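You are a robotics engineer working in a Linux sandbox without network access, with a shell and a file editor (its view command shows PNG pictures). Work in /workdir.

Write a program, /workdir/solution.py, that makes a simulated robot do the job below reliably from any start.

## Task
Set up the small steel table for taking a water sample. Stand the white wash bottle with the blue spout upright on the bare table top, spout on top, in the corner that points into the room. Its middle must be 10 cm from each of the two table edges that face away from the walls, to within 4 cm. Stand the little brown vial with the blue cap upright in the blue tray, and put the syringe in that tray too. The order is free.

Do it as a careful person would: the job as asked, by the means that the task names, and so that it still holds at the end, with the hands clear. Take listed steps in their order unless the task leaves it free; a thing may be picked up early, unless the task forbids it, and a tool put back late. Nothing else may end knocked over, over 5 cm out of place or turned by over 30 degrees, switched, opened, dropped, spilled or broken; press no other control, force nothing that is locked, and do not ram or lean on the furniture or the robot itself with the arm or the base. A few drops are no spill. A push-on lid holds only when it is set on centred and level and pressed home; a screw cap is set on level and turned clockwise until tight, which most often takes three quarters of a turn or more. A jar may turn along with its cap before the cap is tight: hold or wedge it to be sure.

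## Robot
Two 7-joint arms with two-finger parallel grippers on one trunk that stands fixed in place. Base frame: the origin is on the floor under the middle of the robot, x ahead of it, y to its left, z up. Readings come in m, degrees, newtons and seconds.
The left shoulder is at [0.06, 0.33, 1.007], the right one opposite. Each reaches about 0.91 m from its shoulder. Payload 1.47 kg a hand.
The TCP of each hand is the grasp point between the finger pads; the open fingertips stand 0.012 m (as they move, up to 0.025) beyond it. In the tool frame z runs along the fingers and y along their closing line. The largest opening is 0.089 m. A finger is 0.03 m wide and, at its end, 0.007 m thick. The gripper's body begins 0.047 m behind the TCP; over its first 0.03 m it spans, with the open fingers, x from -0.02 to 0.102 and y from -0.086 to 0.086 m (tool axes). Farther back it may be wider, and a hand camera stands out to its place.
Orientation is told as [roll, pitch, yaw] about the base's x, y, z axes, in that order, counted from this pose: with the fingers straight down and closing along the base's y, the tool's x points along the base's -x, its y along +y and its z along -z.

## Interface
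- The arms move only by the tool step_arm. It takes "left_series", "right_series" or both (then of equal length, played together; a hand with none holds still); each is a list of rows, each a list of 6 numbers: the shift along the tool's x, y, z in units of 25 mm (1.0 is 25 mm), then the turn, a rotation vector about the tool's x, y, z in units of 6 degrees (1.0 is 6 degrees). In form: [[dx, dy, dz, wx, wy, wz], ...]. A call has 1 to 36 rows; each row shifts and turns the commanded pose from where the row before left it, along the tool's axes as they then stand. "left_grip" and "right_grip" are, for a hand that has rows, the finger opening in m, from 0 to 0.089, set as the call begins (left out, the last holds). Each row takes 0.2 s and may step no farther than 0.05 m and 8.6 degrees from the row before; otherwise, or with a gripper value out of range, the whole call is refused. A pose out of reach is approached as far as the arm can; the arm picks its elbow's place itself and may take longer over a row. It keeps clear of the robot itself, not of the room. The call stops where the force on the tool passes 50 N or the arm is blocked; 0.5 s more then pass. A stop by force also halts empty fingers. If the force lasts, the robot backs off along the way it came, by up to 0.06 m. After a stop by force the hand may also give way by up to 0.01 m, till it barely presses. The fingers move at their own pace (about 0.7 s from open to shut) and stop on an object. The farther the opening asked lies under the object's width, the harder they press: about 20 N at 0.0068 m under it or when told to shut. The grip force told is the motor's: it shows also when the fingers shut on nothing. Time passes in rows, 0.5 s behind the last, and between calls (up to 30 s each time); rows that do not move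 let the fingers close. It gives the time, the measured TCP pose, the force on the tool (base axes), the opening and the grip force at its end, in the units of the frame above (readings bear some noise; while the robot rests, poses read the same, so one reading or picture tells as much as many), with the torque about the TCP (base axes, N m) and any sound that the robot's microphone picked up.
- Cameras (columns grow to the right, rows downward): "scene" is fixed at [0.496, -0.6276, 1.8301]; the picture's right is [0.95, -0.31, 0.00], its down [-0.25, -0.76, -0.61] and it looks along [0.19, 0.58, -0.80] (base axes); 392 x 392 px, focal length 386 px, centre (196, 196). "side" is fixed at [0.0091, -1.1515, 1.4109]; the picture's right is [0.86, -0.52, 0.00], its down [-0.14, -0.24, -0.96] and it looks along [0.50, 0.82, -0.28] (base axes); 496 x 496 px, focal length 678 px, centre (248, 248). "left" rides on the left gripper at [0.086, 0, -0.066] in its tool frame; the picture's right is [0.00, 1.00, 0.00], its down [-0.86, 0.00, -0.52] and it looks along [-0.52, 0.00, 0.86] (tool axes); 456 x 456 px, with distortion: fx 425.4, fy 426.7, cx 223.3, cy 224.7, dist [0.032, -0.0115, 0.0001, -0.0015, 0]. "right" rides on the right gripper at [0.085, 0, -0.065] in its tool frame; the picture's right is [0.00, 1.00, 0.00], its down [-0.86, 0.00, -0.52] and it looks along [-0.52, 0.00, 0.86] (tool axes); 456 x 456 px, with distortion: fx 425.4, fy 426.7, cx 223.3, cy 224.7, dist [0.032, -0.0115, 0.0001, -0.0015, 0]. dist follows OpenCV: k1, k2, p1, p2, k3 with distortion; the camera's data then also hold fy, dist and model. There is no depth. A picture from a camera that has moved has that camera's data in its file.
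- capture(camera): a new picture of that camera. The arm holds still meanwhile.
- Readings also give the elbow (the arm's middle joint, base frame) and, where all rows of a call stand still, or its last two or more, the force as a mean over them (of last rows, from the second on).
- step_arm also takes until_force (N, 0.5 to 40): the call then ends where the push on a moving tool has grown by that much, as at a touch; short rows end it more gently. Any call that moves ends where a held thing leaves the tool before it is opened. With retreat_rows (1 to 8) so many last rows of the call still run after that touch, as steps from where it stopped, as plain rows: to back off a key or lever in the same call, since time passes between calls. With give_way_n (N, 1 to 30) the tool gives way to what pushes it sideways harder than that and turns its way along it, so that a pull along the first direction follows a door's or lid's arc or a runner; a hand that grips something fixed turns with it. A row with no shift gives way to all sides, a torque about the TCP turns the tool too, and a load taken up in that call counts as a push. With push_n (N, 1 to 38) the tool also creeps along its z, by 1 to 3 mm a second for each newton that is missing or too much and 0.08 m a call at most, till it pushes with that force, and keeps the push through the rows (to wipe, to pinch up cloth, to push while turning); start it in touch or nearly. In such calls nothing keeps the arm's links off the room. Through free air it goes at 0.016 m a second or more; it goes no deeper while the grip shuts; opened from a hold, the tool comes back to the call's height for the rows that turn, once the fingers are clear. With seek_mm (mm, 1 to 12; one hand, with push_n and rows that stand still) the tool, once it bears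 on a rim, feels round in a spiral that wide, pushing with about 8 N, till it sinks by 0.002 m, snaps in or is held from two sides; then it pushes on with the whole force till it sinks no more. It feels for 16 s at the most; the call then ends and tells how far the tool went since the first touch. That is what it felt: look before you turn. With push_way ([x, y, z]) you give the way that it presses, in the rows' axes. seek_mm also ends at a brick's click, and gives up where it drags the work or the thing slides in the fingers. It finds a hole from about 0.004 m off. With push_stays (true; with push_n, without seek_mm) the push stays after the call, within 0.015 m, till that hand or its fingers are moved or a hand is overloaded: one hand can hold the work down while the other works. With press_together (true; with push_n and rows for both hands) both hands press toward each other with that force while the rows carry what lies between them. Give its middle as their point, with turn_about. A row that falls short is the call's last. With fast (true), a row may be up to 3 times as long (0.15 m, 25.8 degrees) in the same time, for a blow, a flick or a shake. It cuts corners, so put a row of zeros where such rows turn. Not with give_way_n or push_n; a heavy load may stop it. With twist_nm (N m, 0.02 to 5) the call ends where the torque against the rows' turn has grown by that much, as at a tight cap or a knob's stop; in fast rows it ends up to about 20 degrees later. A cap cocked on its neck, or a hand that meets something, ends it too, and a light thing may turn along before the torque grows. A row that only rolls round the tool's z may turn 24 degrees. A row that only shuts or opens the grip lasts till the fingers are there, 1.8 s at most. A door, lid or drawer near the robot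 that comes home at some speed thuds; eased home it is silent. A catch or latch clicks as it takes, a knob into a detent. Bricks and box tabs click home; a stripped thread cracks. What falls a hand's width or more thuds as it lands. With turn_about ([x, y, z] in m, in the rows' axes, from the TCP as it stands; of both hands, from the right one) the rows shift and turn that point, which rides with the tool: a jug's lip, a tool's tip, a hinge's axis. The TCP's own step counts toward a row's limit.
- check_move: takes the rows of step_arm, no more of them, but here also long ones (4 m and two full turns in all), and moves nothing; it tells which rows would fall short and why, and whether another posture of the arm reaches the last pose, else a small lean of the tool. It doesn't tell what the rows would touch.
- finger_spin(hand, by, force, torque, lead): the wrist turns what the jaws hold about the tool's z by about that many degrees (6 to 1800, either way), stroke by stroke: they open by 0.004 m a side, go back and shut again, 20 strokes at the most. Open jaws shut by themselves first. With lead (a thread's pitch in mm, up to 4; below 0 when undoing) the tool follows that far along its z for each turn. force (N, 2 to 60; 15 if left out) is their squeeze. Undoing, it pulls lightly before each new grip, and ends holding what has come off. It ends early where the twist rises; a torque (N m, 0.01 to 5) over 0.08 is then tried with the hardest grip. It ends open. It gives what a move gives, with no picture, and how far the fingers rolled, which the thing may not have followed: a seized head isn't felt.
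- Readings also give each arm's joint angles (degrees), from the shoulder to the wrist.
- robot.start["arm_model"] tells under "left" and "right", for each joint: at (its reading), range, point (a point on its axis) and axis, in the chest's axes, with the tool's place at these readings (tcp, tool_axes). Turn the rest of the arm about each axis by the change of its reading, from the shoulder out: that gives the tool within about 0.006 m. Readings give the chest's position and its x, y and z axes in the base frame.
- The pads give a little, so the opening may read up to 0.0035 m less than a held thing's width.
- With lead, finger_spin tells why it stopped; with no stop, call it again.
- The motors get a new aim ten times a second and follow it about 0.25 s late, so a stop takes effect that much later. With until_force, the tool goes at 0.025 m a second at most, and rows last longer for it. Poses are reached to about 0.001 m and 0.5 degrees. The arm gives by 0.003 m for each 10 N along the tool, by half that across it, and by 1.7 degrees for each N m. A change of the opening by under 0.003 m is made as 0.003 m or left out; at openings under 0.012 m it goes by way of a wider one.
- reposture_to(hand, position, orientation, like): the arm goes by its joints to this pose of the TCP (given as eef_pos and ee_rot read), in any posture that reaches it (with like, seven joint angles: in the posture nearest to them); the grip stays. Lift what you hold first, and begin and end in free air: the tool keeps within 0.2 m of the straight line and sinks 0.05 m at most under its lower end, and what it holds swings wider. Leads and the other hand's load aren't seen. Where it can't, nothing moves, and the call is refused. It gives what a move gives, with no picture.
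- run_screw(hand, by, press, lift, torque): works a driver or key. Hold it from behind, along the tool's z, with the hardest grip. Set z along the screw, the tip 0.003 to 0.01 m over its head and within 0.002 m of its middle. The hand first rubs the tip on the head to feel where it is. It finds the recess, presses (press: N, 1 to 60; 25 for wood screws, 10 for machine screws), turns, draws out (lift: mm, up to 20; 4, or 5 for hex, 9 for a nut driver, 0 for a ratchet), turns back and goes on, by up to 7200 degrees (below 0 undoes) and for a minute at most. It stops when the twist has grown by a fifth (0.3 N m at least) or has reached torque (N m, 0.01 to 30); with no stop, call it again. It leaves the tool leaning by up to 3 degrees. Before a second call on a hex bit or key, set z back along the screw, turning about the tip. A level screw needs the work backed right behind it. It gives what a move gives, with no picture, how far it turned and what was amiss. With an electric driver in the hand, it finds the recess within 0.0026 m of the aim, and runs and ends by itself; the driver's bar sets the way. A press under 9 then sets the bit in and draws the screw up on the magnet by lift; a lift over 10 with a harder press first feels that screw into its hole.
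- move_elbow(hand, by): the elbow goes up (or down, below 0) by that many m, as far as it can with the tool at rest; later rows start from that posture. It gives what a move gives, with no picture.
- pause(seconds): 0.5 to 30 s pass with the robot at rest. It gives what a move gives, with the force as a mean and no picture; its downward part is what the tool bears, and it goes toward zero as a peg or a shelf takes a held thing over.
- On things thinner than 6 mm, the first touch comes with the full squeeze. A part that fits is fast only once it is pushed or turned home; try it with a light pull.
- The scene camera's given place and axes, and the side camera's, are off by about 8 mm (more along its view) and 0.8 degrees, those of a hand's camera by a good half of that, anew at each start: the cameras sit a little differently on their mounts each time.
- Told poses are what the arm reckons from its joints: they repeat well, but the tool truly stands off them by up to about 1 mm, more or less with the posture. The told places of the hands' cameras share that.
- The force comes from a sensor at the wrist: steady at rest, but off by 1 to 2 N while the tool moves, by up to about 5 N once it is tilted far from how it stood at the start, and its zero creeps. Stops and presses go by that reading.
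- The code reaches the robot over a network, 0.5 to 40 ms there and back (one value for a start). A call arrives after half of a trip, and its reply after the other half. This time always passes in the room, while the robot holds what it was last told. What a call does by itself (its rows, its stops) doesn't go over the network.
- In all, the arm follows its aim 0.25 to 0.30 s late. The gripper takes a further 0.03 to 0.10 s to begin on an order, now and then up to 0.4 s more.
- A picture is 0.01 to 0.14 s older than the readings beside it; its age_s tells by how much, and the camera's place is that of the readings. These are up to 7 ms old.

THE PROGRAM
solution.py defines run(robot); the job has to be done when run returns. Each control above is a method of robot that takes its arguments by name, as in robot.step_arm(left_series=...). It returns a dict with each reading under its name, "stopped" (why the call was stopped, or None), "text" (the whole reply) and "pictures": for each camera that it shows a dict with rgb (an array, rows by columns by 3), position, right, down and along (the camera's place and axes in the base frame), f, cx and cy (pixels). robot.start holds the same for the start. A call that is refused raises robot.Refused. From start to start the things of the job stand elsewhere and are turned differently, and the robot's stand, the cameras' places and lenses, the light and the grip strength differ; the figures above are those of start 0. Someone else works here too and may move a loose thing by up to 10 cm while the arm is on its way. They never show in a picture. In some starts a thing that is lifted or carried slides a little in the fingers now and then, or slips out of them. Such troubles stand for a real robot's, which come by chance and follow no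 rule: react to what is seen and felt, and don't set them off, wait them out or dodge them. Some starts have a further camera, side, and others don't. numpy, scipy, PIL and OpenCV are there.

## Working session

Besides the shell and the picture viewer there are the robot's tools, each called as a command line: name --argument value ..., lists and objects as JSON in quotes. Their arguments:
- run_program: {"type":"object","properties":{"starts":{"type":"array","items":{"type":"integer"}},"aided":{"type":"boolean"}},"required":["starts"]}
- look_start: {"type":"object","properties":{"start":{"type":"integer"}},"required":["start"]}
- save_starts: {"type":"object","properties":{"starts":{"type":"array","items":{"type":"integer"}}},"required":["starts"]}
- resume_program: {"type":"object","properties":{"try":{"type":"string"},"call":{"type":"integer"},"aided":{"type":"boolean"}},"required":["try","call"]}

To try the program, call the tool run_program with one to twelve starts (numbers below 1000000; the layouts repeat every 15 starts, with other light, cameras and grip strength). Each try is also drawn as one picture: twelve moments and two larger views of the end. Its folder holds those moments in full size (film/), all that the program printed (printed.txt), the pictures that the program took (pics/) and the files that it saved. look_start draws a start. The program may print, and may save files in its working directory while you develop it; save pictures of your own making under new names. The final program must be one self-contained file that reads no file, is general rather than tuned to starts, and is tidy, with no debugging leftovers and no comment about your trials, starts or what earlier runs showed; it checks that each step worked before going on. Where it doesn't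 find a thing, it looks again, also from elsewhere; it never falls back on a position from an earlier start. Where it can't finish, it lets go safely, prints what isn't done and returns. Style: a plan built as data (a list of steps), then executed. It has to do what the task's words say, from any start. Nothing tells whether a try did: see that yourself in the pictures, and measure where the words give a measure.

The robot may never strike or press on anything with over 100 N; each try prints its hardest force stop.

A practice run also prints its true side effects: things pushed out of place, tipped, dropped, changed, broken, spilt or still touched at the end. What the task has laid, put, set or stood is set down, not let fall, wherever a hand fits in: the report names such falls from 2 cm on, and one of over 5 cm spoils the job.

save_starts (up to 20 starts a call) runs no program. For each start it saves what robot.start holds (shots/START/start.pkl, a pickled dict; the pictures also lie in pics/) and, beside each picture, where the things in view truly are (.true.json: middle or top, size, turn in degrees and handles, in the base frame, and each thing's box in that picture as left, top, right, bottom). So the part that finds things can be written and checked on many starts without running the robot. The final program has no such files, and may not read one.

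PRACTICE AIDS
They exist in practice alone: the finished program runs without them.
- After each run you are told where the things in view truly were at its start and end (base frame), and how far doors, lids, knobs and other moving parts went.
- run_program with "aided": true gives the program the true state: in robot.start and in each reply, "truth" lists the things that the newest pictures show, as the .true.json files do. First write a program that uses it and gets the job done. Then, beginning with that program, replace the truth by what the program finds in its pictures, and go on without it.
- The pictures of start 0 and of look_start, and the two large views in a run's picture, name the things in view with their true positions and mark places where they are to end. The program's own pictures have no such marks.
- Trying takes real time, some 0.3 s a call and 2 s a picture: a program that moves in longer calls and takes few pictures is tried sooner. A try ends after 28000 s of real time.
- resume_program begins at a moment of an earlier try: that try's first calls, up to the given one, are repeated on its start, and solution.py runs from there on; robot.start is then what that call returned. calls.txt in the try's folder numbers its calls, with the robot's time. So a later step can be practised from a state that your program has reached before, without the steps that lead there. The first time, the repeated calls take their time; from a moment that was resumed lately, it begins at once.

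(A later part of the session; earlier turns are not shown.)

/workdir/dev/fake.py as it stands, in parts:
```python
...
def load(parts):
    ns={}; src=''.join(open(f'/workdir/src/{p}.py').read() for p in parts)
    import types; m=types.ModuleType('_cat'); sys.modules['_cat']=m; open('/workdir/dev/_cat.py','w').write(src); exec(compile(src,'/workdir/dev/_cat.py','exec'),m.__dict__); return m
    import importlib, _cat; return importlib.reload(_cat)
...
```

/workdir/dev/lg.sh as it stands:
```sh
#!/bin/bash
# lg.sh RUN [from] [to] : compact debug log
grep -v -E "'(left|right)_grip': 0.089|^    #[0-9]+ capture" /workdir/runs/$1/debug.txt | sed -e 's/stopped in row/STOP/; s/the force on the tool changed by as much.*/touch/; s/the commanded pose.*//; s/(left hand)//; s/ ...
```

```bash
cd /workdir && ls runs/ | tail -20; dev/lg.sh 026_start159 1 90
```

```text
023_start134
023_start142
023_start144
024_start132
025_start123
025_start130
025_start131
025_start134
026_start150
026_start151
026_start152
026_start153
026_start154
026_start155
026_start156
026_start157
026_start158
026_start159
026_start160
026_start162
SURVEY
!! survey the right hand didn't get there: the arm took another posture
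SURVEY
!! survey the right hand didn't get there: the arm took another posture
SURVEY
!! survey the right hand didn't get there: the arm took another posture
SURVEY
!! survey the right hand didn't get there: the arm took another posture
SURVEY
!! survey the right hand didn't get there: the arm took another posture
SURVEY
!! survey the right hand didn't get there: the arm took another posture
SURVEY
!! survey the right hand didn't get there: the arm took another posture
SURVEY
!! #134 REFUSED [-6.9, -41.3, 0.9, 123.5, 0.6, 56.6, -0.5] [ -6. -73.  -0. 151.  -0.  51.  -0.]
table [ 0.5095 -0.5496  0.85  ] -89.86 6 views [ 0.7  2.7 -0.5] [-1.7  2.2  1.6]
find tray 6v 0.83 [ 0.554 -0.484  0.85 ] up 99
find bottle 6v 0.80 [ 0.273 -0.509  0.965] up 44
find glasses 6v 0.63 [ 0.664 -0.792  0.85 ] up -89
find syringe 6v 0.73 [ 0.748 -0.276  0.861] lying 131
find vial 6v 0.73 [ 0.346 -0.257  0.88 ] up 0
TRANSFER syringe right cost 0.2 tilt 10 at 0.059 op 0.046 el 0.0 to [ 0.551 -0.465  0.865]
#152 t244.8 right {'right_grip': 0.046} z 1.3069 w 0.0464 g 0.1 F [-0.2, -0.2, 0.1]  
find syringe 1v 0.69 [ 0.748 -0.276  0.861] lying 131
find syringe 1v 0.74 [ 0.748 -0.276  0.861] lying 131
find syringe 1v 0.65 [ 0.749 -0.276  0.861] lying 130
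#162 t258.5 right {'until_force': 6.0} z 0.9087 w 0.0464 g 0.0 F [-0.3, 0.0, -0.2]  
find syringe 1v 0.66 [ 0.749 -0.276  0.861] lying 130
#164 t261.1 right {'until_force': 6.0} z 0.8781 w 0.0464 g 0.0 F [-0.3, 0.0, 0.2]  
find syringe 1v 0.68 [ 0.748 -0.276  0.861] lying 132
#166 t262.8 right {'right_grip': 0.012} z 0.8782 w 0.016 g 16.3 F [-0.3, -0.1, 0.2]  
#167 t265.2 right {} z 0.9748 w 0.016 g 16.4 F [-0.5, -0.2, -0.4]  
#168 t267.6 right {} z 0.9744 w 0.016 g 17.0 F [-0.2, -0.2, -0.3]  
#169 t269.9 right {} z 0.9748 w 0.016 g 16.4 F [0.1, 0.5, -0.1]  
#170 t272.1 right {} z 0.9754 w 0.016 g 17.1 F [-0.1, 0.5, -0.5]  
#172 t276.2 right {'until_force': 6.0} z 0.9068 w 0.016 g 16.8 F [-0.4, -0.2, -0.3]  
#173 t280.8 right {'until_force': 3.0} z 0.8826 w 0.016 g 16.7 F [0.2, 0.0, 0.4] STOP 20 : touch
touch -0.1 mm
#174 t281.8 right {'right_grip': 0.046} z 0.8825 w 0.0456 g 0.0 F [-0.3, 0.0, 0.0]  
find syringe 1v 0.66 [ 0.551 -0.464  0.865] lying 165
TRANSFER vial right cost 0.4 tilt 0 at 0.052 op 0.057 el 0.0 to [ 0.546 -0.546  0.884]
#182 t298.3 right {'right_grip': 0.056999999999999995} z 1.3067 w 0.0568 g 0.0 F [-0.4, -0.3, 0.0]  
find vial 1v 0.64 [ 0.344 -0.255  0.88 ] up 0
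find vial 1v 0.68 [ 0.343 -0.256  0.88 ] up 0
find vial 1v 0.57 [ 0.348 -0.254  0.88 ] up 0
#192 t309.4 right {'until_force': 6.0} z 0.9322 w 0.0568 g 0.1 F [0.2, -0.3, 0.1]  
find vial 1v 0.53 [ 0.352 -0.253  0.88 ] up 0
#194 t312.4 right {'until_force': 6.0} z 0.9021 w 0.0568 g 0.1 F [-0.2, -0.2, -0.3]  
find vial 1v 0.54 [ 0.346 -0.255  0.88 ] up 0
#196 t314.9 right {'right_grip': 0.023} z 0.9024 w 0.0264 g 16.6 F [-0.2, 0.0, -0.4]  
#197 t317.2 right {} z 1.0007 w 0.0264 g 16.6 F [-0.4, 0.2, -0.6]  
#198 t319.8 right {} z 1.0013 w 0.0264 g 16.8 F [-0.3, -0.3, -0.7]  
#199 t322.4 right {} z 1.0003 w 0.0264 g 16.9 F [-0.3, 0.1, -1.0]  
#200 t325.0 right {} z 1.0012 w 0.0264 g 16.5 F [0.0, 0.2, -0.7]  
#202 t329.3 right {'until_force': 6.0} z 0.9306 w 0.0264 g 16.7 F [-0.2, -0.1, -0.4]  
#203 t334.0 right {'until_force': 3.0} z 0.9057 w 0.0264 g 16.7 F [-0.1, -0.1, -0.2] STOP 21 : touch
touch -0.3 mm
#204 t334.9 right {'right_grip': 0.056999999999999995} z 0.9057 w 0.0572 g 0.1 F [-0.4, 0.0, -0.1]  
find vial 1v 0.49 [ 0.547 -0.547  0.884] up -45
TRANSFER bottle right cost 4.1 tilt 70 at 0.087 op 0.089 el 0.0 to [ 0.329 -0.3    0.965]
find bottle 1v 0.84 [ 0.272 -0.51   0.965] up 169
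find bottle 1v 0.81 [ 0.273 -0.508  0.965] up 174
find bottle 1v 0.80 [ 0.272 -0.508  0.965] up 175
#222 t366.1 right {'until_force': 6.0} z 0.9619 w 0.0887 g 0.1 F [-0.2, -0.2, -0.3]  
find bottle 1v 0.69 [ 0.272 -0.509  0.965] up -170
#224 t368.5 right {'until_force': 6.0} z 0.937 w 0.0887 g 0.0 F [-0.2, -0.1, -0.5]  
find bottle 1v 0.80 [ 0.272 -0.508  0.965] up 139
#226 t370.3 right {'right_grip': 0.06649999999999999} z 0.9373 w 0.0692 g 7.1 F [-0.4, -0.5, -0.1]  
#227 t371.3 right {} z 0.9616 w 0.0692 g 7.9 F [-0.3, 0.0, -4.5]  
#228 t373.9 right {} z 0.964 w 0.0692 g 7.5 F [-0.2, -0.1, -4.2]  
#229 t376.5 right {} z 0.9619 w 0.0692 g 7.3 F [-0.1, -0.6, -4.3]  
#230 t381.1 right {'until_force': 3.0} z 0.9376 w 0.0692 g 7.2 F [-0.1, -0.5, -4.6] STOP 20 : touch
touch 0.2 mm
find bottle 1v 0.69 [ 0.328 -0.299  0.965] up -163
SURVEY
table [ 0.509 -0.549  0.85 ] -89.81 6 views [ 0.5  2.7 -0.5] [-1.5  1.8  1.1]
find tray 6v 0.83 [ 0.555 -0.484  0.85 ] up 99
find bottle 6v 0.76 [ 0.329 -0.301  0.965] up -140
find glasses 6v 0.59 [ 0.664 -0.792  0.85 ] up -89
find syringe 6v 0.62 [ 0.55  -0.463  0.865] lying 165
find vial 6v 0.55 [ 0.541 -0.545  0.884] up -45
find vial 8v 0.56 [ 0.542 -0.545  0.884] up -45
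```

```bash
cd /workdir && sed -n 1,60p runs/026_start159/calls.txt | cut -c1-330; grep -n "" runs/026_start159/debug.txt | sed -n 1,40p | cut -c1-220
```

```text
1 3.1 s reposture_to
2 5.2 s reposture_to
3 6.0 s step_arm
4 8.2 s reposture_to
5 10.3 s reposture_to
6 11.2 s step_arm
7 12.6 s reposture_to
8 13.9 s reposture_to
9 15.2 s reposture_to
10 15.2 s capture
11 16.6 s reposture_to
12 17.9 s reposture_to
13 17.9 s capture
14 19.6 s reposture_to
15 23.0 s reposture_to
16 24.4 s reposture_to
17 25.7 s reposture_to
18 27.0 s reposture_to
19 28.4 s reposture_to
20 29.6 s reposture_to
21 30.9 s reposture_to
22 32.2 s reposture_to
23 33.0 s step_arm
24 34.6 s reposture_to
25 35.9 s reposture_to
26 37.2 s reposture_to
27 37.2 s capture
28 39.4 s reposture_to
29 40.6 s reposture_to
30 40.7 s capture
31 43.1 s reposture_to
32 46.9 s reposture_to
33 48.3 s reposture_to
34 49.6 s reposture_to
35 50.9 s reposture_to
36 52.2 s reposture_to
37 53.5 s reposture_to
38 54.8 s reposture_to
39 56.0 s reposture_to
40 56.8 s step_arm
41 59.0 s reposture_to
42 60.3 s reposture_to
43 61.6 s reposture_to
44 61.7 s capture
45 63.1 s reposture_to
46 64.5 s reposture_to
47 64.5 s capture
48 66.2 s reposture_to
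49 71.7 s reposture_to
50 73.1 s reposture_to
51 74.5 s reposture_to
52 75.7 s reposture_to
53 77.0 s reposture_to
54 78.3 s reposture_to
55 79.5 s reposture_to
56 80.8 s reposture_to
57 81.6 s step_arm
58 83.0 s reposture_to
59 84.3 s reposture_to
60 85.8 s reposture_to
1:SURVEY
2:    #3 t6.0 left {'left_grip': 0.089} z 1.3069 w 0.0887 g 0.1 F [0.3, -0.4, 0.3]  
3:    #6 t11.2 right {'right_grip': 0.089} z 1.3068 w 0.0887 g 0.0 F [-0.1, -0.2, 0.4]  
4:    #10 capture right
5:    #13 capture right
6:  !! survey the right hand didn't get there: the arm took another posture
7:SURVEY
8:    #23 t33.0 right {'right_grip': 0.089} z 1.307 w 0.0887 g 0.1 F [-0.6, -0.6, -0.1]  
9:    #27 capture right
10:    #30 capture right
11:  !! survey the right hand didn't get there: the arm took another posture
12:SURVEY
13:    #40 t56.8 right {'right_grip': 0.089} z 1.3073 w 0.0887 g 0.1 F [-0.5, -0.2, 0.2]  
14:    #44 capture right
15:    #47 capture right
16:  !! survey the right hand didn't get there: the arm took another posture
17:SURVEY
18:    #57 t81.6 right {'right_grip': 0.089} z 1.3077 w 0.0887 g 0.2 F [-0.2, -0.3, 0.2]  
19:    #61 capture right
20:    #64 capture right
21:  !! survey the right hand didn't get there: the arm took another posture
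22:SURVEY
23:    #74 t106.2 right {'right_grip': 0.089} z 1.3074 w 0.0887 g 0.0 F [-0.1, -0.3, 0.3]  
24:    #78 capture right
25:    #81 capture right
26:  !! survey the right hand didn't get there: the arm took another posture
27:SURVEY
28:    #91 t128.9 right {'right_grip': 0.089} z 1.3074 w 0.0887 g 0.1 F [-0.3, 0.0, 0.8]  
29:    #95 capture right
30:    #98 capture right
31:  !! survey the right hand didn't get there: the arm took another posture
32:SURVEY
33:    #108 t153.2 right {'right_grip': 0.089} z 1.3068 w 0.0887 g 0.1 F [-0.3, -0.2, 0.4]  
34:    #112 capture right
35:    #115 capture right
36:  !! survey the right hand didn't get there: the arm took another posture
37:SURVEY
38:    #125 t176.6 right {'right_grip': 0.089} z 1.3072 w 0.0887 g 0.1 F [-0.4, 0.0, 0.3]  
39:    #129 capture right
40:    #132 capture right
```

```bash
cd /workdir && cat dev/logtail.py; cat dev/rp.py; cat dev/plantest.py; cat dev/fake.py
```

```text
# ---- dev logging
import pickle as _pk, traceback as _tb, time as _tm, sys as _sys
_out=open('debug.txt','w')
def _log(*a): print(*a,file=_out,flush=True)
_NAMES={'wash bottle':'bottle','sample vial':'vial','filter syringe':'syringe','blue parts tray':'tray','safety glasses':'glasses'}
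_W=[]
class _Spy:
    def __init__(s,r): s.r=r; s.start=r.start; s.Refused=r.Refused; s.log=[('start',None,r.start)]; s.n=0; s.state=r.start; s.last={}; s.snaps={}
    def __getattr__(s,name):
        def f(**kw):
            s.n+=1
            if _W: s.snaps[s.n]=dict(table=_W[0].world.table,things=dict(_W[0].world.things),mounts=dict(_W[0].sight.mounts),attempts=list(_W[0].planner.attempts))
            try: out=getattr(s.r,name)(**kw)
            except s.Refused as e:
                h=kw.get('hand'); s.log.append(('refused',kw,{k:v for k,v in s.state.items() if k!='pictures'}))
                _log(f'  !! #{s.n} REFUSED',h and s.state[h+'_joint angles'],np.round(kw.get('like',0))); raise
            if name=='capture':
                out=dict(out); out['state']={k:v for k,v in s.state.items() if k not in('pictures','truth','text','arm_model')}; out['call']=s.n
                s.log.append((name,kw,out)); _log(f'    #{s.n} capture',kw['camera'])
                for t in out.get('truth',[]):
                    n=_NAMES.get(t['name'])
                    if not n: continue
                    key=(np.round(t.get('centre',t.get('top')),3).tolist(),t.get('yaw'),t.get('tilt'))
                    if n and s.last.get(n)!=key: _log('         truth',n,*key); s.last[n]=key
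            else:
                s.state=out
                h=kw.get('hand') or ('left' if 'left_series' in kw else 'right')
                s.log.append((name,{k:v for k,v in kw.items()},{k:v for k,v in out.items() if k not in ('pictures',)}))
                if 'leant' in out['text']: _log('  !! LEANT',s.n); print('LEANT',end=' ')
                if name=='step_arm' and (h+'_grip' in kw or 'until_force' in kw or out[h+'_finger_force']>0.6) or out['stopped']:
                    _log(f"    #{s.n} t{out['time']} {h} {({k:v for k,v in kw.items() if 'series' not in k and k not in ('like','position','orientation')})} z {out[h+'_eef_pos'][2]} w {out[h+'_gripper_width']} g {out[h+'_finger_force']} F {out[h+'_wrist_force']} {(out['stopped'] or '')[:90]} {out.get('sound','')}")
            return out
        return f
def _wrap(cls,name,before=None,after=None):
    old=getattr(cls,name)
    def new(self,*a,**k):
        if before: before(self,*a,**k)
        try: r=old(self,*a,**k)
        except (Setback,NoWay) as e: _log('  !!',name,e); raise
        if after: after(self,r,*a,**k)
        return r
    setattr(cls,name,new)
def _found(self,r,name,views,*a):
    p=self.world.things.get(name)
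    _log(f'      find {name} {len(views)}v {r:.2f}',*(() if p is None else (middle(name,p).round(3),'up' if is_upright(p) else 'lying',round(heading(p[:3,0 if is_upright(p) else 2])))))
def _moving(self,t):
    h=t.hold; g=self.world.things[h.name]@h.grasp
    _log(f'TRANSFER {h.name} {h.hand} cost {t.cost:.1f} tilt {np.degrees(np.arccos(-g[2,2])):.0f} at {h.grasp[2,3]:.3f} op {h.opening:.3f} el {h.elbow} to',middle(h.name,t.goal).round(3))
    print(h.name[0]+h.hand[0],end=' ')
_wrap(Sight,'find',None,_found); _wrap(Worker,'move_thing',_moving); _wrap(Worker,'survey',lambda s:_log('SURVEY'))
_wrap(Sight,'calibrate',None,lambda s,r,v:_log('  table',place(s.world.table).round(4),heading(s.world.table[:3,0]).round(2),len(v),'views',*[(place(m)*1000).round(1) for m in s.mounts.values()]))
_wrap(Worker,'feel_down',None,lambda s,r,*a:_log(f'   touch {r*1000:.1f} mm'))
_wrap(Worker,'rest',None,lambda s,r,*h:[_log('  !! no rest',x) for x in h if x not in s.resting]); _wrap(Worker,'work',lambda s,p:_W.append(s))
_run=run
def run(robot):
    spy=_Spy(robot); t=_tm.time()
    try: _run(spy)
    except Exception as e: _tb.print_exc(file=_out); _out.flush(); print('CRASH',repr(e)[:150])
    finally: _pk.dump(spy.log,open('log.pkl','wb')); _pk.dump(spy.snaps,open('snaps.pkl','wb'))
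    print('real',round(_tm.time()-t))
"""replay helpers: state of a dev run at a call"""
from fake import *
import cv2
M=load(['a_head','b_models','c_arm','d_sight','d_table','e_plan','f_body','g_work','h_worker'])
np.set_printoptions(precision=3,suppress=True,linewidth=200)
class Run:
    def __init__(s,name):
        s.L=pickle.load(open(f'/workdir/runs/{name}/log.pkl','rb')); s.S=pickle.load(open(f'/workdir/runs/{name}/snaps.pkl','rb')); s.start=s.L[0][2]
    def at(s,n):
        """worker with the world as before call n and the readings after it"""
        w=M.Worker(s); r=s.L[n][2]; w.body.readings=r.get('state',r); S=s.S[n]
        w.world.table=S['table']; w.world.things.update(S['things']); w.sight.mounts=dict(S['mounts']); w.planner.attempts=list(S['attempts']); return w
    def view(s,n,w=None):
        w=w or s.at(n); r=s.L[n][2]; h=s.L[n][1]['camera']; b=M.Body(s); b.readings=r['state']
        V=M.HandView(r['pictures'][h],h,b.tool(h),b.opening(h)); V.pose=V.told@w.sight.mounts[h]; return V
    def caps(s,lo=0,hi=9999): return [n for n,(k,_,_) in enumerate(s.L) if k=='capture' and lo<=n<=hi]
def draw(im,V,n,pose,col=(0,0,255),z=1):
    o=M.LOOKS[n].outline(M.apply(np.linalg.inv(pose),[V.pose[:3,3]])); P=V.to_camera(M.apply(pose,o.points))
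    for uv,s in zip(V.pixels(P),V.locate(P)[2]): cv2.circle(im,tuple(((np.clip(uv,-99,999)+0.5)*z).astype(int).tolist()),1,col if s else (0,255,255),-1)
def shown(V,size=456): return cv2.resize(np.clip(V.rgb[:,:,::-1]*140,0,255).astype(np.uint8),(size,size))
from fake import *
M=load(['a_head','b_models','c_arm','e_plan','f_body','g_work'])
M.PLAN=[M.Step('syringe','tray',False,''),M.Step('vial','tray',True,''),M.Step('bottle','corner',True,'')]
np.set_printoptions(precision=3,suppress=True,linewidth=200)
def solve(B,W,P,verbose=True):
    def rest(h):
        r=P.rest_route(h,W.obstacles())
        if r is None: print('  no rest',h); return
        B.move(h,r)
    for h in M.HANDS: rest(h)
    print('  rest',[B.tool(h)[:3,3] for h in M.HANDS])
    for n in range(7):
        todo=[s for s in M.PLAN if not M.is_done(W,s)]
        if not todo: return True
        t=time.time()
        T=M.next_transfer(P,todo)
        if T is None: print('   FAIL',[s.name for s in todo],round(time.time()-t,1)); return False
        H=T.hold; name=H.name; where=str(len(T.target.spots)); h=H.hand; g=W.things[name]@H.grasp; t=time.time()-t
        B.move(h,P.travel(h,M.backed_off(g),H.opening,W.obstacles(),H.elbow)[0]); B.move(h,[M.line(B.tool(h),g)]); q=B.joints(h)
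        route=P.carry(H,B.tool(h),B.joints(h),T.goal)
        if not route: print('   carry failed'); B.move(h,[M.line(B.tool(h),M.backed_off(B.tool(h)))]); rest(h); continue
        B.move(h,route); q2=B.joints(h)
        W.things[name]=T.goal
        B.move(h,[M.line(B.tool(h),M.backed_off(B.tool(h)))])
        print(f'   {name:7} {where:6} {h[0]} c{T.cost:.1f} t{t:.0f} tilt {np.degrees(np.arccos(-g[2,2])):.0f} at {H.grasp[2,3]:.3f} op {H.opening:.3f} el {H.elbow:.0f} lift {route[0][-1][2,3]-g[2,3]:.3f}',*q.round().astype(int),'|',*q2.round().astype(int))
        rest(h)
if __name__=='__main__':
  for s in map(int,sys.argv[1:]):
    R=Fake(M,s); B=M.Body(R); W=true_world(M,s); P=M.Planner(B,W); print('start',s,end='')
    solve(B,W,P)
"""kinematic stand-in for the robot, to test planning offline"""
import sys,pickle,time; sys.path.insert(0,'/workdir/dev')
import geo, numpy as np
from scipy.spatial.transform import Rotation
def load(parts):
    ns={}; src=''.join(open(f'/workdir/src/{p}.py').read() for p in parts)
    import types; m=types.ModuleType('_cat'); sys.modules['_cat']=m; open('/workdir/dev/_cat.py','w').write(src); exec(compile(src,'/workdir/dev/_cat.py','exec'),m.__dict__); return m
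    import importlib, _cat; return importlib.reload(_cat)
class Fake:
    class Refused(Exception): pass
    def __init__(s,M,start):
        s.M=M; s.start=pickle.load(open(f'/workdir/shots/{start}/start.pkl','rb')); s.r=dict(s.start); s.body=M.Body(s); s.rows=0
    def step_arm(s,**kw):
        M=s.M; s.body.readings=s.r; s.r=dict(s.r); s.r['stopped']=None
        for h in M.HANDS:
            if h+'_grip' in kw: s.r[h+'_gripper_width']=kw[h+'_grip']
            if h+'_series' not in kw: continue
            T=s.body.tool(h); q=s.body.joints(h)[None]; arm=s.body.arms[h]
            assert len(kw[h+'_series'])<=36
            for row in kw[h+'_series']:
                s.rows+=1
                assert np.linalg.norm(row[:3])<=2 and np.linalg.norm(row[3:])*6<=8.6,row
                D=M.shift(np.array(row[:3])*0.025); D[:3,:3]=Rotation.from_rotvec(np.array(row[3:])*6,degrees=True).as_matrix()
                for P in M.blend(T,T@D,[0.5,1]):
                    for _ in range(3): q,e=arm.approach(q,P[None])
                T=T@D
            s.r[h+'_eef_pos']=T[:3,3].tolist(); s.r[h+'_ee_rot']=Rotation.from_matrix(T[:3,:3]*[-1,1,-1]).as_euler('xyz',degrees=True).tolist(); s.r[h+'_joint angles']=q[0].tolist()
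        return s.r
    def reposture_to(s,hand,position,orientation,like):
        s.r=dict(s.r); s.r['stopped']=None; s.r[hand+'_eef_pos']=position; s.r[hand+'_ee_rot']=orientation; s.r[hand+'_joint angles']=like; return s.r
def true_world(M,s):
    T=geo.truth(s%15); c,u,v=geo.tframe(s%15); W=M.World(); W.table=M.standing(c,M.heading(u))
    f=lambda t:np.r_[t.get('centre',t.get('top'))[:2],0.85]
    for n,k in [('bottle','wash bottle'),('vial','sample vial'),('tray','blue parts tray')]: W.things[n]=M.standing(f(T[k]),T[k]['yaw'])
    W.things['syringe']=M.lying('syringe',f(T['filter syringe']),T['filter syringe']['yaw'])
    W.things['glasses']=GL(M,s%15,W)
    return W

def GL(M,s,W):
    t=geo.truth(s).get('safety glasses')
    if t: return M.standing(np.r_[t['centre'][:2],0.85],t['yaw']+180)
    import data
    if s>12: return W.table@M.shift([0.245,0.0085,0])
    t=[k for k in data.caps(data.AIDED[s]) if 'glasses' in k['truth']][0]['truth']['glasses']
    return M.standing(np.r_[t['centre'][:2],0.85],t['yaw']+180)
```

```bash
cd /workdir && cat > dev/dbg.py <<'EOF'
import pickle,glob,numpy as np
np.set_printoptions(precision=0,suppress=True,linewidth=200)
rows=[]
for d in sorted(glob.glob('/workdir/runs/02[2-6]_start*')):
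    try: L=pickle.load(open(d+'/log.pkl','rb'))
    except Exception as e: continue
    prev=L[0][2]
    for n,(k,kw,r) in enumerate(L[1:],1):
        if k=='capture': continue
        if k in('reposture_to','refused') and 'like' in kw:
            h=kw['hand']; a=np.array(prev[h+'_joint angles']); like=np.array(kw['like'])
            got=np.array(r[h+'_joint angles'])
            rows.append((d[-12:],n,h,k,a,like,got,r.get('time',0)-prev.get('time',0)))
        prev=r
print(len(rows))
for d,n,h,k,a,like,got,dt in rows:
    if k=='refused' or np.abs(got-like).max()>12:
        print(d,n,h[0],k[:3],a,like,got if k!='refused' else '',round(dt,1))
A=np.array([r[5] for r in rows])
for lim in (-50,-55,-60,-65,-70,-75): print(lim,(A[:,1]<lim).sum())
EOF
python3 dev/dbg.py
```

```text
2762
022_start120 298 r rep [  6. -18.  -2. 133.  -0.   3.  -1.] [ 13. -13.  -5. 147.  -5. -35.   2.] [-11. -13.  15. 147. -14. -36.  13.] 1.5
022_start120 551 l rep [ 39. -25.  -3. 139.  -1.   3.  -1.] [ 42. -23.  -4. 156.  -2. -34.   0.] [ 16. -23.  14. 155. -20. -35.  20.] 1.5
022_start121 32 r rep [ 0. 11. -1. 96.  1. 10. -0.] [ -0.  26.  -0.  98.   1. -24.  -1.] [-14.  28.  23.  97.  20. -25. -28.] 1.5
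022_start122 142 r rep [  9. -19.   5. 134.   8.   3.  -4.] [ 14. -14.   8. 149.  10. -35.  -5.] [ 37. -14. -11. 148.  18. -36. -16.] 1.5
022_start123 93 r rep [  3. -19.  -0. 134.   1.   2.  -1.] [ 10. -15.  -3. 149.  -3. -35.   1.] [-20. -16.  21. 149. -16. -36.  17.] 1.4
022_start124 38 r rep [  5. -16.  -0.  91.   4.  92. -12.] [ 29.   1.  -1.  92.   8.  68. -24.] [ 17.   1.  12.  92.   7.  69. -23.] 1.2
022_start125 130 r rep [  1.   8.  -0. 102.   3.   8.  -3.] [  1.  21.  -0. 106.   3. -27.  -2.] [-15.  22.  21. 105.  16. -27. -21.] 1.4
022_start126 143 r rep [  7. -17.   9. 132.  11.   2.  -6.] [ 13. -12.  11. 146.  15. -35.  -9.] [ 38. -11. -10. 145.  22. -36. -18.] 1.5
023_start133 33 r rep [  7. -31.  15. 144.  15.   4.  -4.] [ 12. -31.  19. 161.  20. -31.  -5.] [ 40. -27.   1. 157.  42. -37. -31.] 1.5
023_start134 38 r rep [ 10. -15.  10. 130.  15.   2. -10.] [ 18.  -9.  12. 144.  18. -35. -11.] [ 45.  -9. -12. 143.  24. -37. -19.] 1.5
025_start134 38 r rep [  9. -16.  10. 131.  13.   2.  -8.] [ 18. -10.  11. 144.  14. -35.  -9.] [ 49. -10. -16. 144.  23. -36. -19.] 1.5
025_start134 91 l rep [ 36. -23.   4. 137.   4.   3.  -2.] [ 40. -19.   2. 154.   1. -34.  -0.] [  9. -22.  24. 153. -18. -36.  22.] 1.6
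026_start151 32 r rep [ 0. 11. -0. 96.  1. 10. -1.] [ -0.  26.  -0.  98.   1. -24.  -1.] [-15.  28.  24.  97.  21. -25. -29.] 1.5
026_start152 88 r rep [  2. -10.   7. 124.  14.   2. -10.] [  5.  -2.  11. 135.  20. -35. -14.] [ 48.  -2. -31. 135.  22. -36. -17.] 1.7
026_start153 93 r rep [  2. -19.   1. 134.   1.   2.  -1.] [  8. -15.  -0. 149.  -0. -35.   0.] [ 36. -16. -23. 149.  13. -35. -16.] 1.4
026_start154 35 r rep [  5. -16.  -0.  91.   3.  91. -11.] [ 29.   0.  -1.  93.   8.  68. -24.] [ 17.   1.  12.  92.   7.  69. -23.] 1.2
026_start155 88 r rep [  3.   8.  -0. 101.  12.   8. -10.] [  5.  21.  -2. 105.  15. -27. -12.] [-11.  23.  21. 103.  27. -29. -30.] 1.4
026_start159 15 r rep [ -7. -40.   1. 123.   1.  57.  -0.] [ -6. -73.  -0. 151.  -0.  51.  -0.] [ -65.  -50.   12.  126. -132.  -68.  128.] 3.4
026_start159 32 r rep [ -7. -42.   1. 124.   0.  57.  -0.] [ -6. -73.  -0. 151.  -0.  51.  -0.] [ -66.  -50.   13.  126. -131.  -69.  129.] 3.8
026_start159 49 r rep [ -7. -42.   1. 124.   0.  56.  -0.] [ -6. -73.  -0. 151.  -0.  51.  -0.] [ -66.  -50.   13.  126. -131.  -69.  128.] 5.5
026_start159 66 r rep [ -7. -40.   1. 123.   0.  56.  -0.] [ -6. -73.  -0. 151.  -0.  51.  -0.] [ -66.  -50.   13.  126. -131.  -69.  128.] 3.6
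026_start159 83 r rep [ -7. -41.   1. 123.   0.  57.  -0.] [ -6. -73.  -0. 151.  -0.  51.  -0.] [ -65.  -50.   13.  126. -132.  -69.  129.] 3.5
026_start159 100 r rep [ -7. -41.   1. 124.   0.  57.  -0.] [ -6. -73.  -0. 151.  -0.  51.  -0.] [ -65.  -50.   13.  126. -132.  -68.  129.] 3.4
026_start159 117 r rep [ -7. -42.   1. 124.   0.  56.  -1.] [ -6. -73.  -0. 151.  -0.  51.  -0.] [ -65.  -50.   13.  126. -132.  -69.  129.] 3.9
026_start159 134 r ref [ -7. -41.   1. 124.   1.  57.  -0.] [ -6. -73.  -0. 151.  -0.  51.  -0.]  0.0
026_start162 31 r rep [ 16.   7. -29.  81. -28.  37.  44.] [ 23.  27. -43.  77. -42.  -0.  65.] [ -2.  23.  -8.  72. -74.   9.  83.] 1.6
-50 36
-55 18
-60 17
-65 17
-70 14
-75 0
```

```bash
cd /workdir && cat >> dev/dbg.py <<'EOF'
print()
for d,n,h,k,a,like,got,dt in rows:
    if like[1]<-48: print(d,n,h[0],k[:3],a,like,got if k!='refused' else '',round(dt,1))
S=pickle.load(open('/workdir/shots/0/start.pkl','rb'))
print(S['arm_model']['right']['range'],S['arm_model']['left']['range'])
# step_arm postures
mn=[]
for d in sorted(glob.glob('/workdir/runs/0[12]*_start*')):
    try: L=pickle.load(open(d+'/log.pkl','rb'))
    except Exception as e: continue
    for n,(k,kw,r) in enumerate(L[1:],1):
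        if k=='step_arm':
            for h in ('left','right'):
                if r[h+'_joint angles'][1]<-52: mn.append((d[-12:],n,h[0],np.array(r[h+'_joint angles'])))
print(len(mn))
for m in mn[::max(1,len(mn)//15)]: print(*m)
EOF
python3 dev/dbg.py | tail -62
```

```text
026_start152 88 r rep [  2. -10.   7. 124.  14.   2. -10.] [  5.  -2.  11. 135.  20. -35. -14.] [ 48.  -2. -31. 135.  22. -36. -17.] 1.7
026_start153 93 r rep [  2. -19.   1. 134.   1.   2.  -1.] [  8. -15.  -0. 149.  -0. -35.   0.] [ 36. -16. -23. 149.  13. -35. -16.] 1.4
026_start154 35 r rep [  5. -16.  -0.  91.   3.  91. -11.] [ 29.   0.  -1.  93.   8.  68. -24.] [ 17.   1.  12.  92.   7.  69. -23.] 1.2
026_start155 88 r rep [  3.   8.  -0. 101.  12.   8. -10.] [  5.  21.  -2. 105.  15. -27. -12.] [-11.  23.  21. 103.  27. -29. -30.] 1.4
026_start159 15 r rep [ -7. -40.   1. 123.   1.  57.  -0.] [ -6. -73.  -0. 151.  -0.  51.  -0.] [ -65.  -50.   12.  126. -132.  -68.  128.] 3.4
026_start159 32 r rep [ -7. -42.   1. 124.   0.  57.  -0.] [ -6. -73.  -0. 151.  -0.  51.  -0.] [ -66.  -50.   13.  126. -131.  -69.  129.] 3.8
026_start159 49 r rep [ -7. -42.   1. 124.   0.  56.  -0.] [ -6. -73.  -0. 151.  -0.  51.  -0.] [ -66.  -50.   13.  126. -131.  -69.  128.] 5.5
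026_start159 66 r rep [ -7. -40.   1. 123.   0.  56.  -0.] [ -6. -73.  -0. 151.  -0.  51.  -0.] [ -66.  -50.   13.  126. -131.  -69.  128.] 3.6
026_start159 83 r rep [ -7. -41.   1. 123.   0.  57.  -0.] [ -6. -73.  -0. 151.  -0.  51.  -0.] [ -65.  -50.   13.  126. -132.  -69.  129.] 3.5
026_start159 100 r rep [ -7. -41.   1. 124.   0.  57.  -0.] [ -6. -73.  -0. 151.  -0.  51.  -0.] [ -65.  -50.   13.  126. -132.  -68.  129.] 3.4
026_start159 117 r rep [ -7. -42.   1. 124.   0.  56.  -1.] [ -6. -73.  -0. 151.  -0.  51.  -0.] [ -65.  -50.   13.  126. -132.  -69.  129.] 3.9
026_start159 134 r ref [ -7. -41.   1. 124.   1.  57.  -0.] [ -6. -73.  -0. 151.  -0.  51.  -0.]  0.0
026_start162 31 r rep [ 16.   7. -29.  81. -28.  37.  44.] [ 23.  27. -43.  77. -42.  -0.  65.] [ -2.  23.  -8.  72. -74.   9.  83.] 1.6
-50 36
-55 18
-60 17
-65 17
-70 14
-75 0

022_start129 9 r rep [-35. -42.  -0. 111.  -1.  87.   1.] [ -9. -52.   0. 125.  -0.  76.   0.] [ -9. -52.   0. 125.  -0.  76.   0.] 1.3
022_start129 15 r rep [ -7. -36.   1. 120.   0.  55.  -0.] [ -7. -69.   0. 150.  -0.  47.   0.] [ -7. -69.   0. 150.   0.  47.  -0.] 1.4
022_start129 26 r rep [-40. -38.   0. 137.   0.  30.  -0.] [-11. -52.   0. 138.  -8.  56.  16.] [-11. -52.   0. 138.  -8.  56.  16.] 32.2
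022_start129 27 r rep [-11. -52.   0. 138.  -8.  56.  16.] [ 16. -66.   1. 139. -15.  80.  31.] [ 15. -66.   1. 139. -15.  80.  30.] 1.3
022_start129 33 r rep [-21. -33.  -1. 126.  -4.  55.   2.] [-48. -52.  -0. 135.  13.  69. -27.] [-46. -52.  -1. 135.  12.  68. -26.] 1.3
022_start129 136 r rep [-35. -43.  -0. 111.  -0.  88.   1.] [ -9. -53.   0. 125.  -0.  76.   0.] [ -8. -53.   0. 125.  -0.  76.   0.] 1.3
022_start129 142 r rep [ -6. -38.   1. 121.   0.  56.  -0.] [ -6. -70.   0. 150.  -0.  49.   0.] [ -6. -70.   0. 151.   0.  48.  -0.] 1.4
023_start144 9 r rep [-33. -44.  -0. 112.  -1.  88.   1.] [ -7. -53.  -0. 125.  -0.  76.   0.] [ -7. -53.   0. 126.  -0.  76.   0.] 1.3
023_start144 16 r rep [ -5. -38.   1. 121.   0.  56.  -0.] [ -5. -70.   0. 151.  -0.  49.   0.] [ -5. -70.   0. 150.   0.  49.  -0.] 1.4
023_start144 29 r rep [-38. -40.  -1. 139.  -1.  30.   1.] [-11. -53.  -0. 139.  -8.  55.  16.] [-11. -53.   0. 139.  -8.  55.  16.] 31.3
023_start144 30 r rep [-11. -53.   0. 139.  -8.  55.  16.] [ 16. -66.   1. 139. -15.  80.  31.] [ 15. -66.   1. 140. -14.  79.  30.] 1.3
023_start144 36 r rep [-21. -33.  -1. 126.  -4.  55.   3.] [-48. -52.  -0. 135.  13.  69. -27.] [-46. -52.  -1. 135.  12.  68. -26.] 1.3
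023_start144 114 r rep [-35. -43.  -0. 111.  -0.  88.   1.] [ -9. -53.  -0. 125.  -0.  76.   0.] [ -8. -52.   0. 125.  -0.  76.   0.] 1.2
023_start144 120 r rep [ -6. -38.   1. 121.   0.  56.  -0.] [ -6. -70.   0. 150.  -0.  49.   0.] [ -6. -70.   0. 151.   0.  48.  -0.] 1.3
023_start144 171 r rep [-35. -43.  -0. 111.  -1.  88.   1.] [ -9. -53.  -0. 125.  -0.  76.   0.] [ -8. -53.  -0. 125.   0.  76.   0.] 1.3
023_start144 177 r rep [ -6. -38.   1. 121.   0.  56.  -0.] [ -6. -70.   0. 150.  -0.  49.   0.] [ -6. -70.   0. 150.   0.  49.  -0.] 2.2
026_start159 9 r rep [-37. -44.   0. 112.   1.  89.  -0.] [ -9. -55.  -0. 126.  -0.  78.  -0.] [ -9. -55.  -0. 126.  -0.  78.   0.] 1.3
026_start159 15 r rep [ -7. -40.   1. 123.   1.  57.  -0.] [ -6. -73.  -0. 151.  -0.  51.  -0.] [ -65.  -50.   12.  126. -132.  -68.  128.] 3.4
026_start159 26 r rep [-37. -44.   1. 112.   0.  89.  -1.] [ -9. -55.  -0. 126.  -0.  78.  -0.] [ -9. -54.  -0. 126.  -0.  78.   0.] 1.3
026_start159 32 r rep [ -7. -42.   1. 124.   0.  57.  -0.] [ -6. -73.  -0. 151.  -0.  51.  -0.] [ -66.  -50.   13.  126. -131.  -69.  129.] 3.8
026_start159 43 r rep [-37. -45.   1. 112.   0.  89.  -0.] [ -9. -55.  -0. 126.  -0.  78.  -0.] [ -9. -55.   0. 126.  -0.  78.   0.] 1.3
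026_start159 49 r rep [ -7. -42.   1. 124.   0.  56.  -0.] [ -6. -73.  -0. 151.  -0.  51.  -0.] [ -66.  -50.   13.  126. -131.  -69.  128.] 5.5
026_start159 60 r rep [-37. -44.   1. 112.   0.  89.  -0.] [ -9. -55.  -0. 126.  -0.  78.  -0.] [ -9. -54.   0. 126.  -0.  78.   0.] 1.5
026_start159 66 r rep [ -7. -40.   1. 123.   0.  56.  -0.] [ -6. -73.  -0. 151.  -0.  51.  -0.] [ -66.  -50.   13.  126. -131.  -69.  128.] 3.6
026_start159 77 r rep [-37. -44.   0. 112.   0.  89.  -0.] [ -9. -55.  -0. 126.  -0.  78.  -0.] [ -9. -55.   0. 126.  -0.  78.   0.] 1.3
026_start159 83 r rep [ -7. -41.   1. 123.   0.  57.  -0.] [ -6. -73.  -0. 151.  -0.  51.  -0.] [ -65.  -50.   13.  126. -132.  -69.  129.] 3.5
026_start159 94 r rep [-37. -45.   1. 112.   0.  89.  -0.] [ -9. -55.  -0. 126.  -0.  78.  -0.] [ -9. -55.  -0. 126.  -0.  78.   0.] 1.3
026_start159 100 r rep [ -7. -41.   1. 124.   0.  57.  -0.] [ -6. -73.  -0. 151.  -0.  51.  -0.] [ -65.  -50.   13.  126. -132.  -68.  129.] 3.4
026_start159 111 r rep [-37. -44.   0. 112.   0.  89.  -1.] [ -9. -55.  -0. 126.  -0.  78.  -0.] [ -9. -55.   0. 126.  -0.  78.   0.] 1.4
026_start159 117 r rep [ -7. -42.   1. 124.   0.  56.  -1.] [ -6. -73.  -0. 151.  -0.  51.  -0.] [ -65.  -50.   13.  126. -132.  -69.  129.] 3.9
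026_start159 128 r rep [-37. -45.   0. 112.   0.  88.  -1.] [ -9. -55.  -0. 126.  -0.  78.  -0.] [ -9. -55.   0. 126.  -0.  78.  -0.] 1.3
026_start159 134 r ref [ -7. -41.   1. 124.   1.  57.  -0.] [ -6. -73.  -0. 151.  -0.  51.  -0.]  0.0
026_start159 135 r rep [ -7. -41.   1. 124.   1.  57.  -0.] [ -7. -58.   0. 138.   0.  53.  -0.] [ -7. -58.   1. 138.   1.  53.  -0.] 1.1
026_start159 136 r rep [ -7. -58.   1. 138.   1.  53.  -0.] [ -6. -73.  -0. 151.  -0.  51.  -0.] [ -7. -73.   0. 151.   1.  51.  -0.] 1.1
026_start159 241 r rep [-35. -43.  -0. 112.  -1.  88.   1.] [ -9. -53.  -0. 125.  -0.  76.  -0.] [ -8. -53.   0. 126.  -0.  76.   0.] 1.3
026_start159 247 r rep [ -6. -38.   1. 121.   0.  56.  -0.] [ -6. -70.  -0. 150.  -0.  49.  -0.] [ -6. -70.   0. 151.   1.  49.  -0.] 1.5
[[-175.0, 175.0], [-116.0, 118.0], [-175.0, 175.0], [-3.0, 181.0], [-175.0, 175.0], [-95.0, 178.0], [-175.0, 175.0]] [[-175.0, 175.0], [-116.0, 118.0], [-175.0, 175.0], [-3.0, 181.0], [-175.0, 175.0], [-95.0, 178.0], [-175.0, 175.0]]
4
011_start107 26 r [ 28. -61.   0. 164.   1.  27.  -1.]
011_start107 28 r [ 28. -60.   0. 155.   1.  35.  -1.]
011_start107 30 r [ 17. -56.  -2. 158.  35.  36. -49.]
011_start107 32 r [ 15. -55.  -2. 150.  32.  43. -45.]
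```

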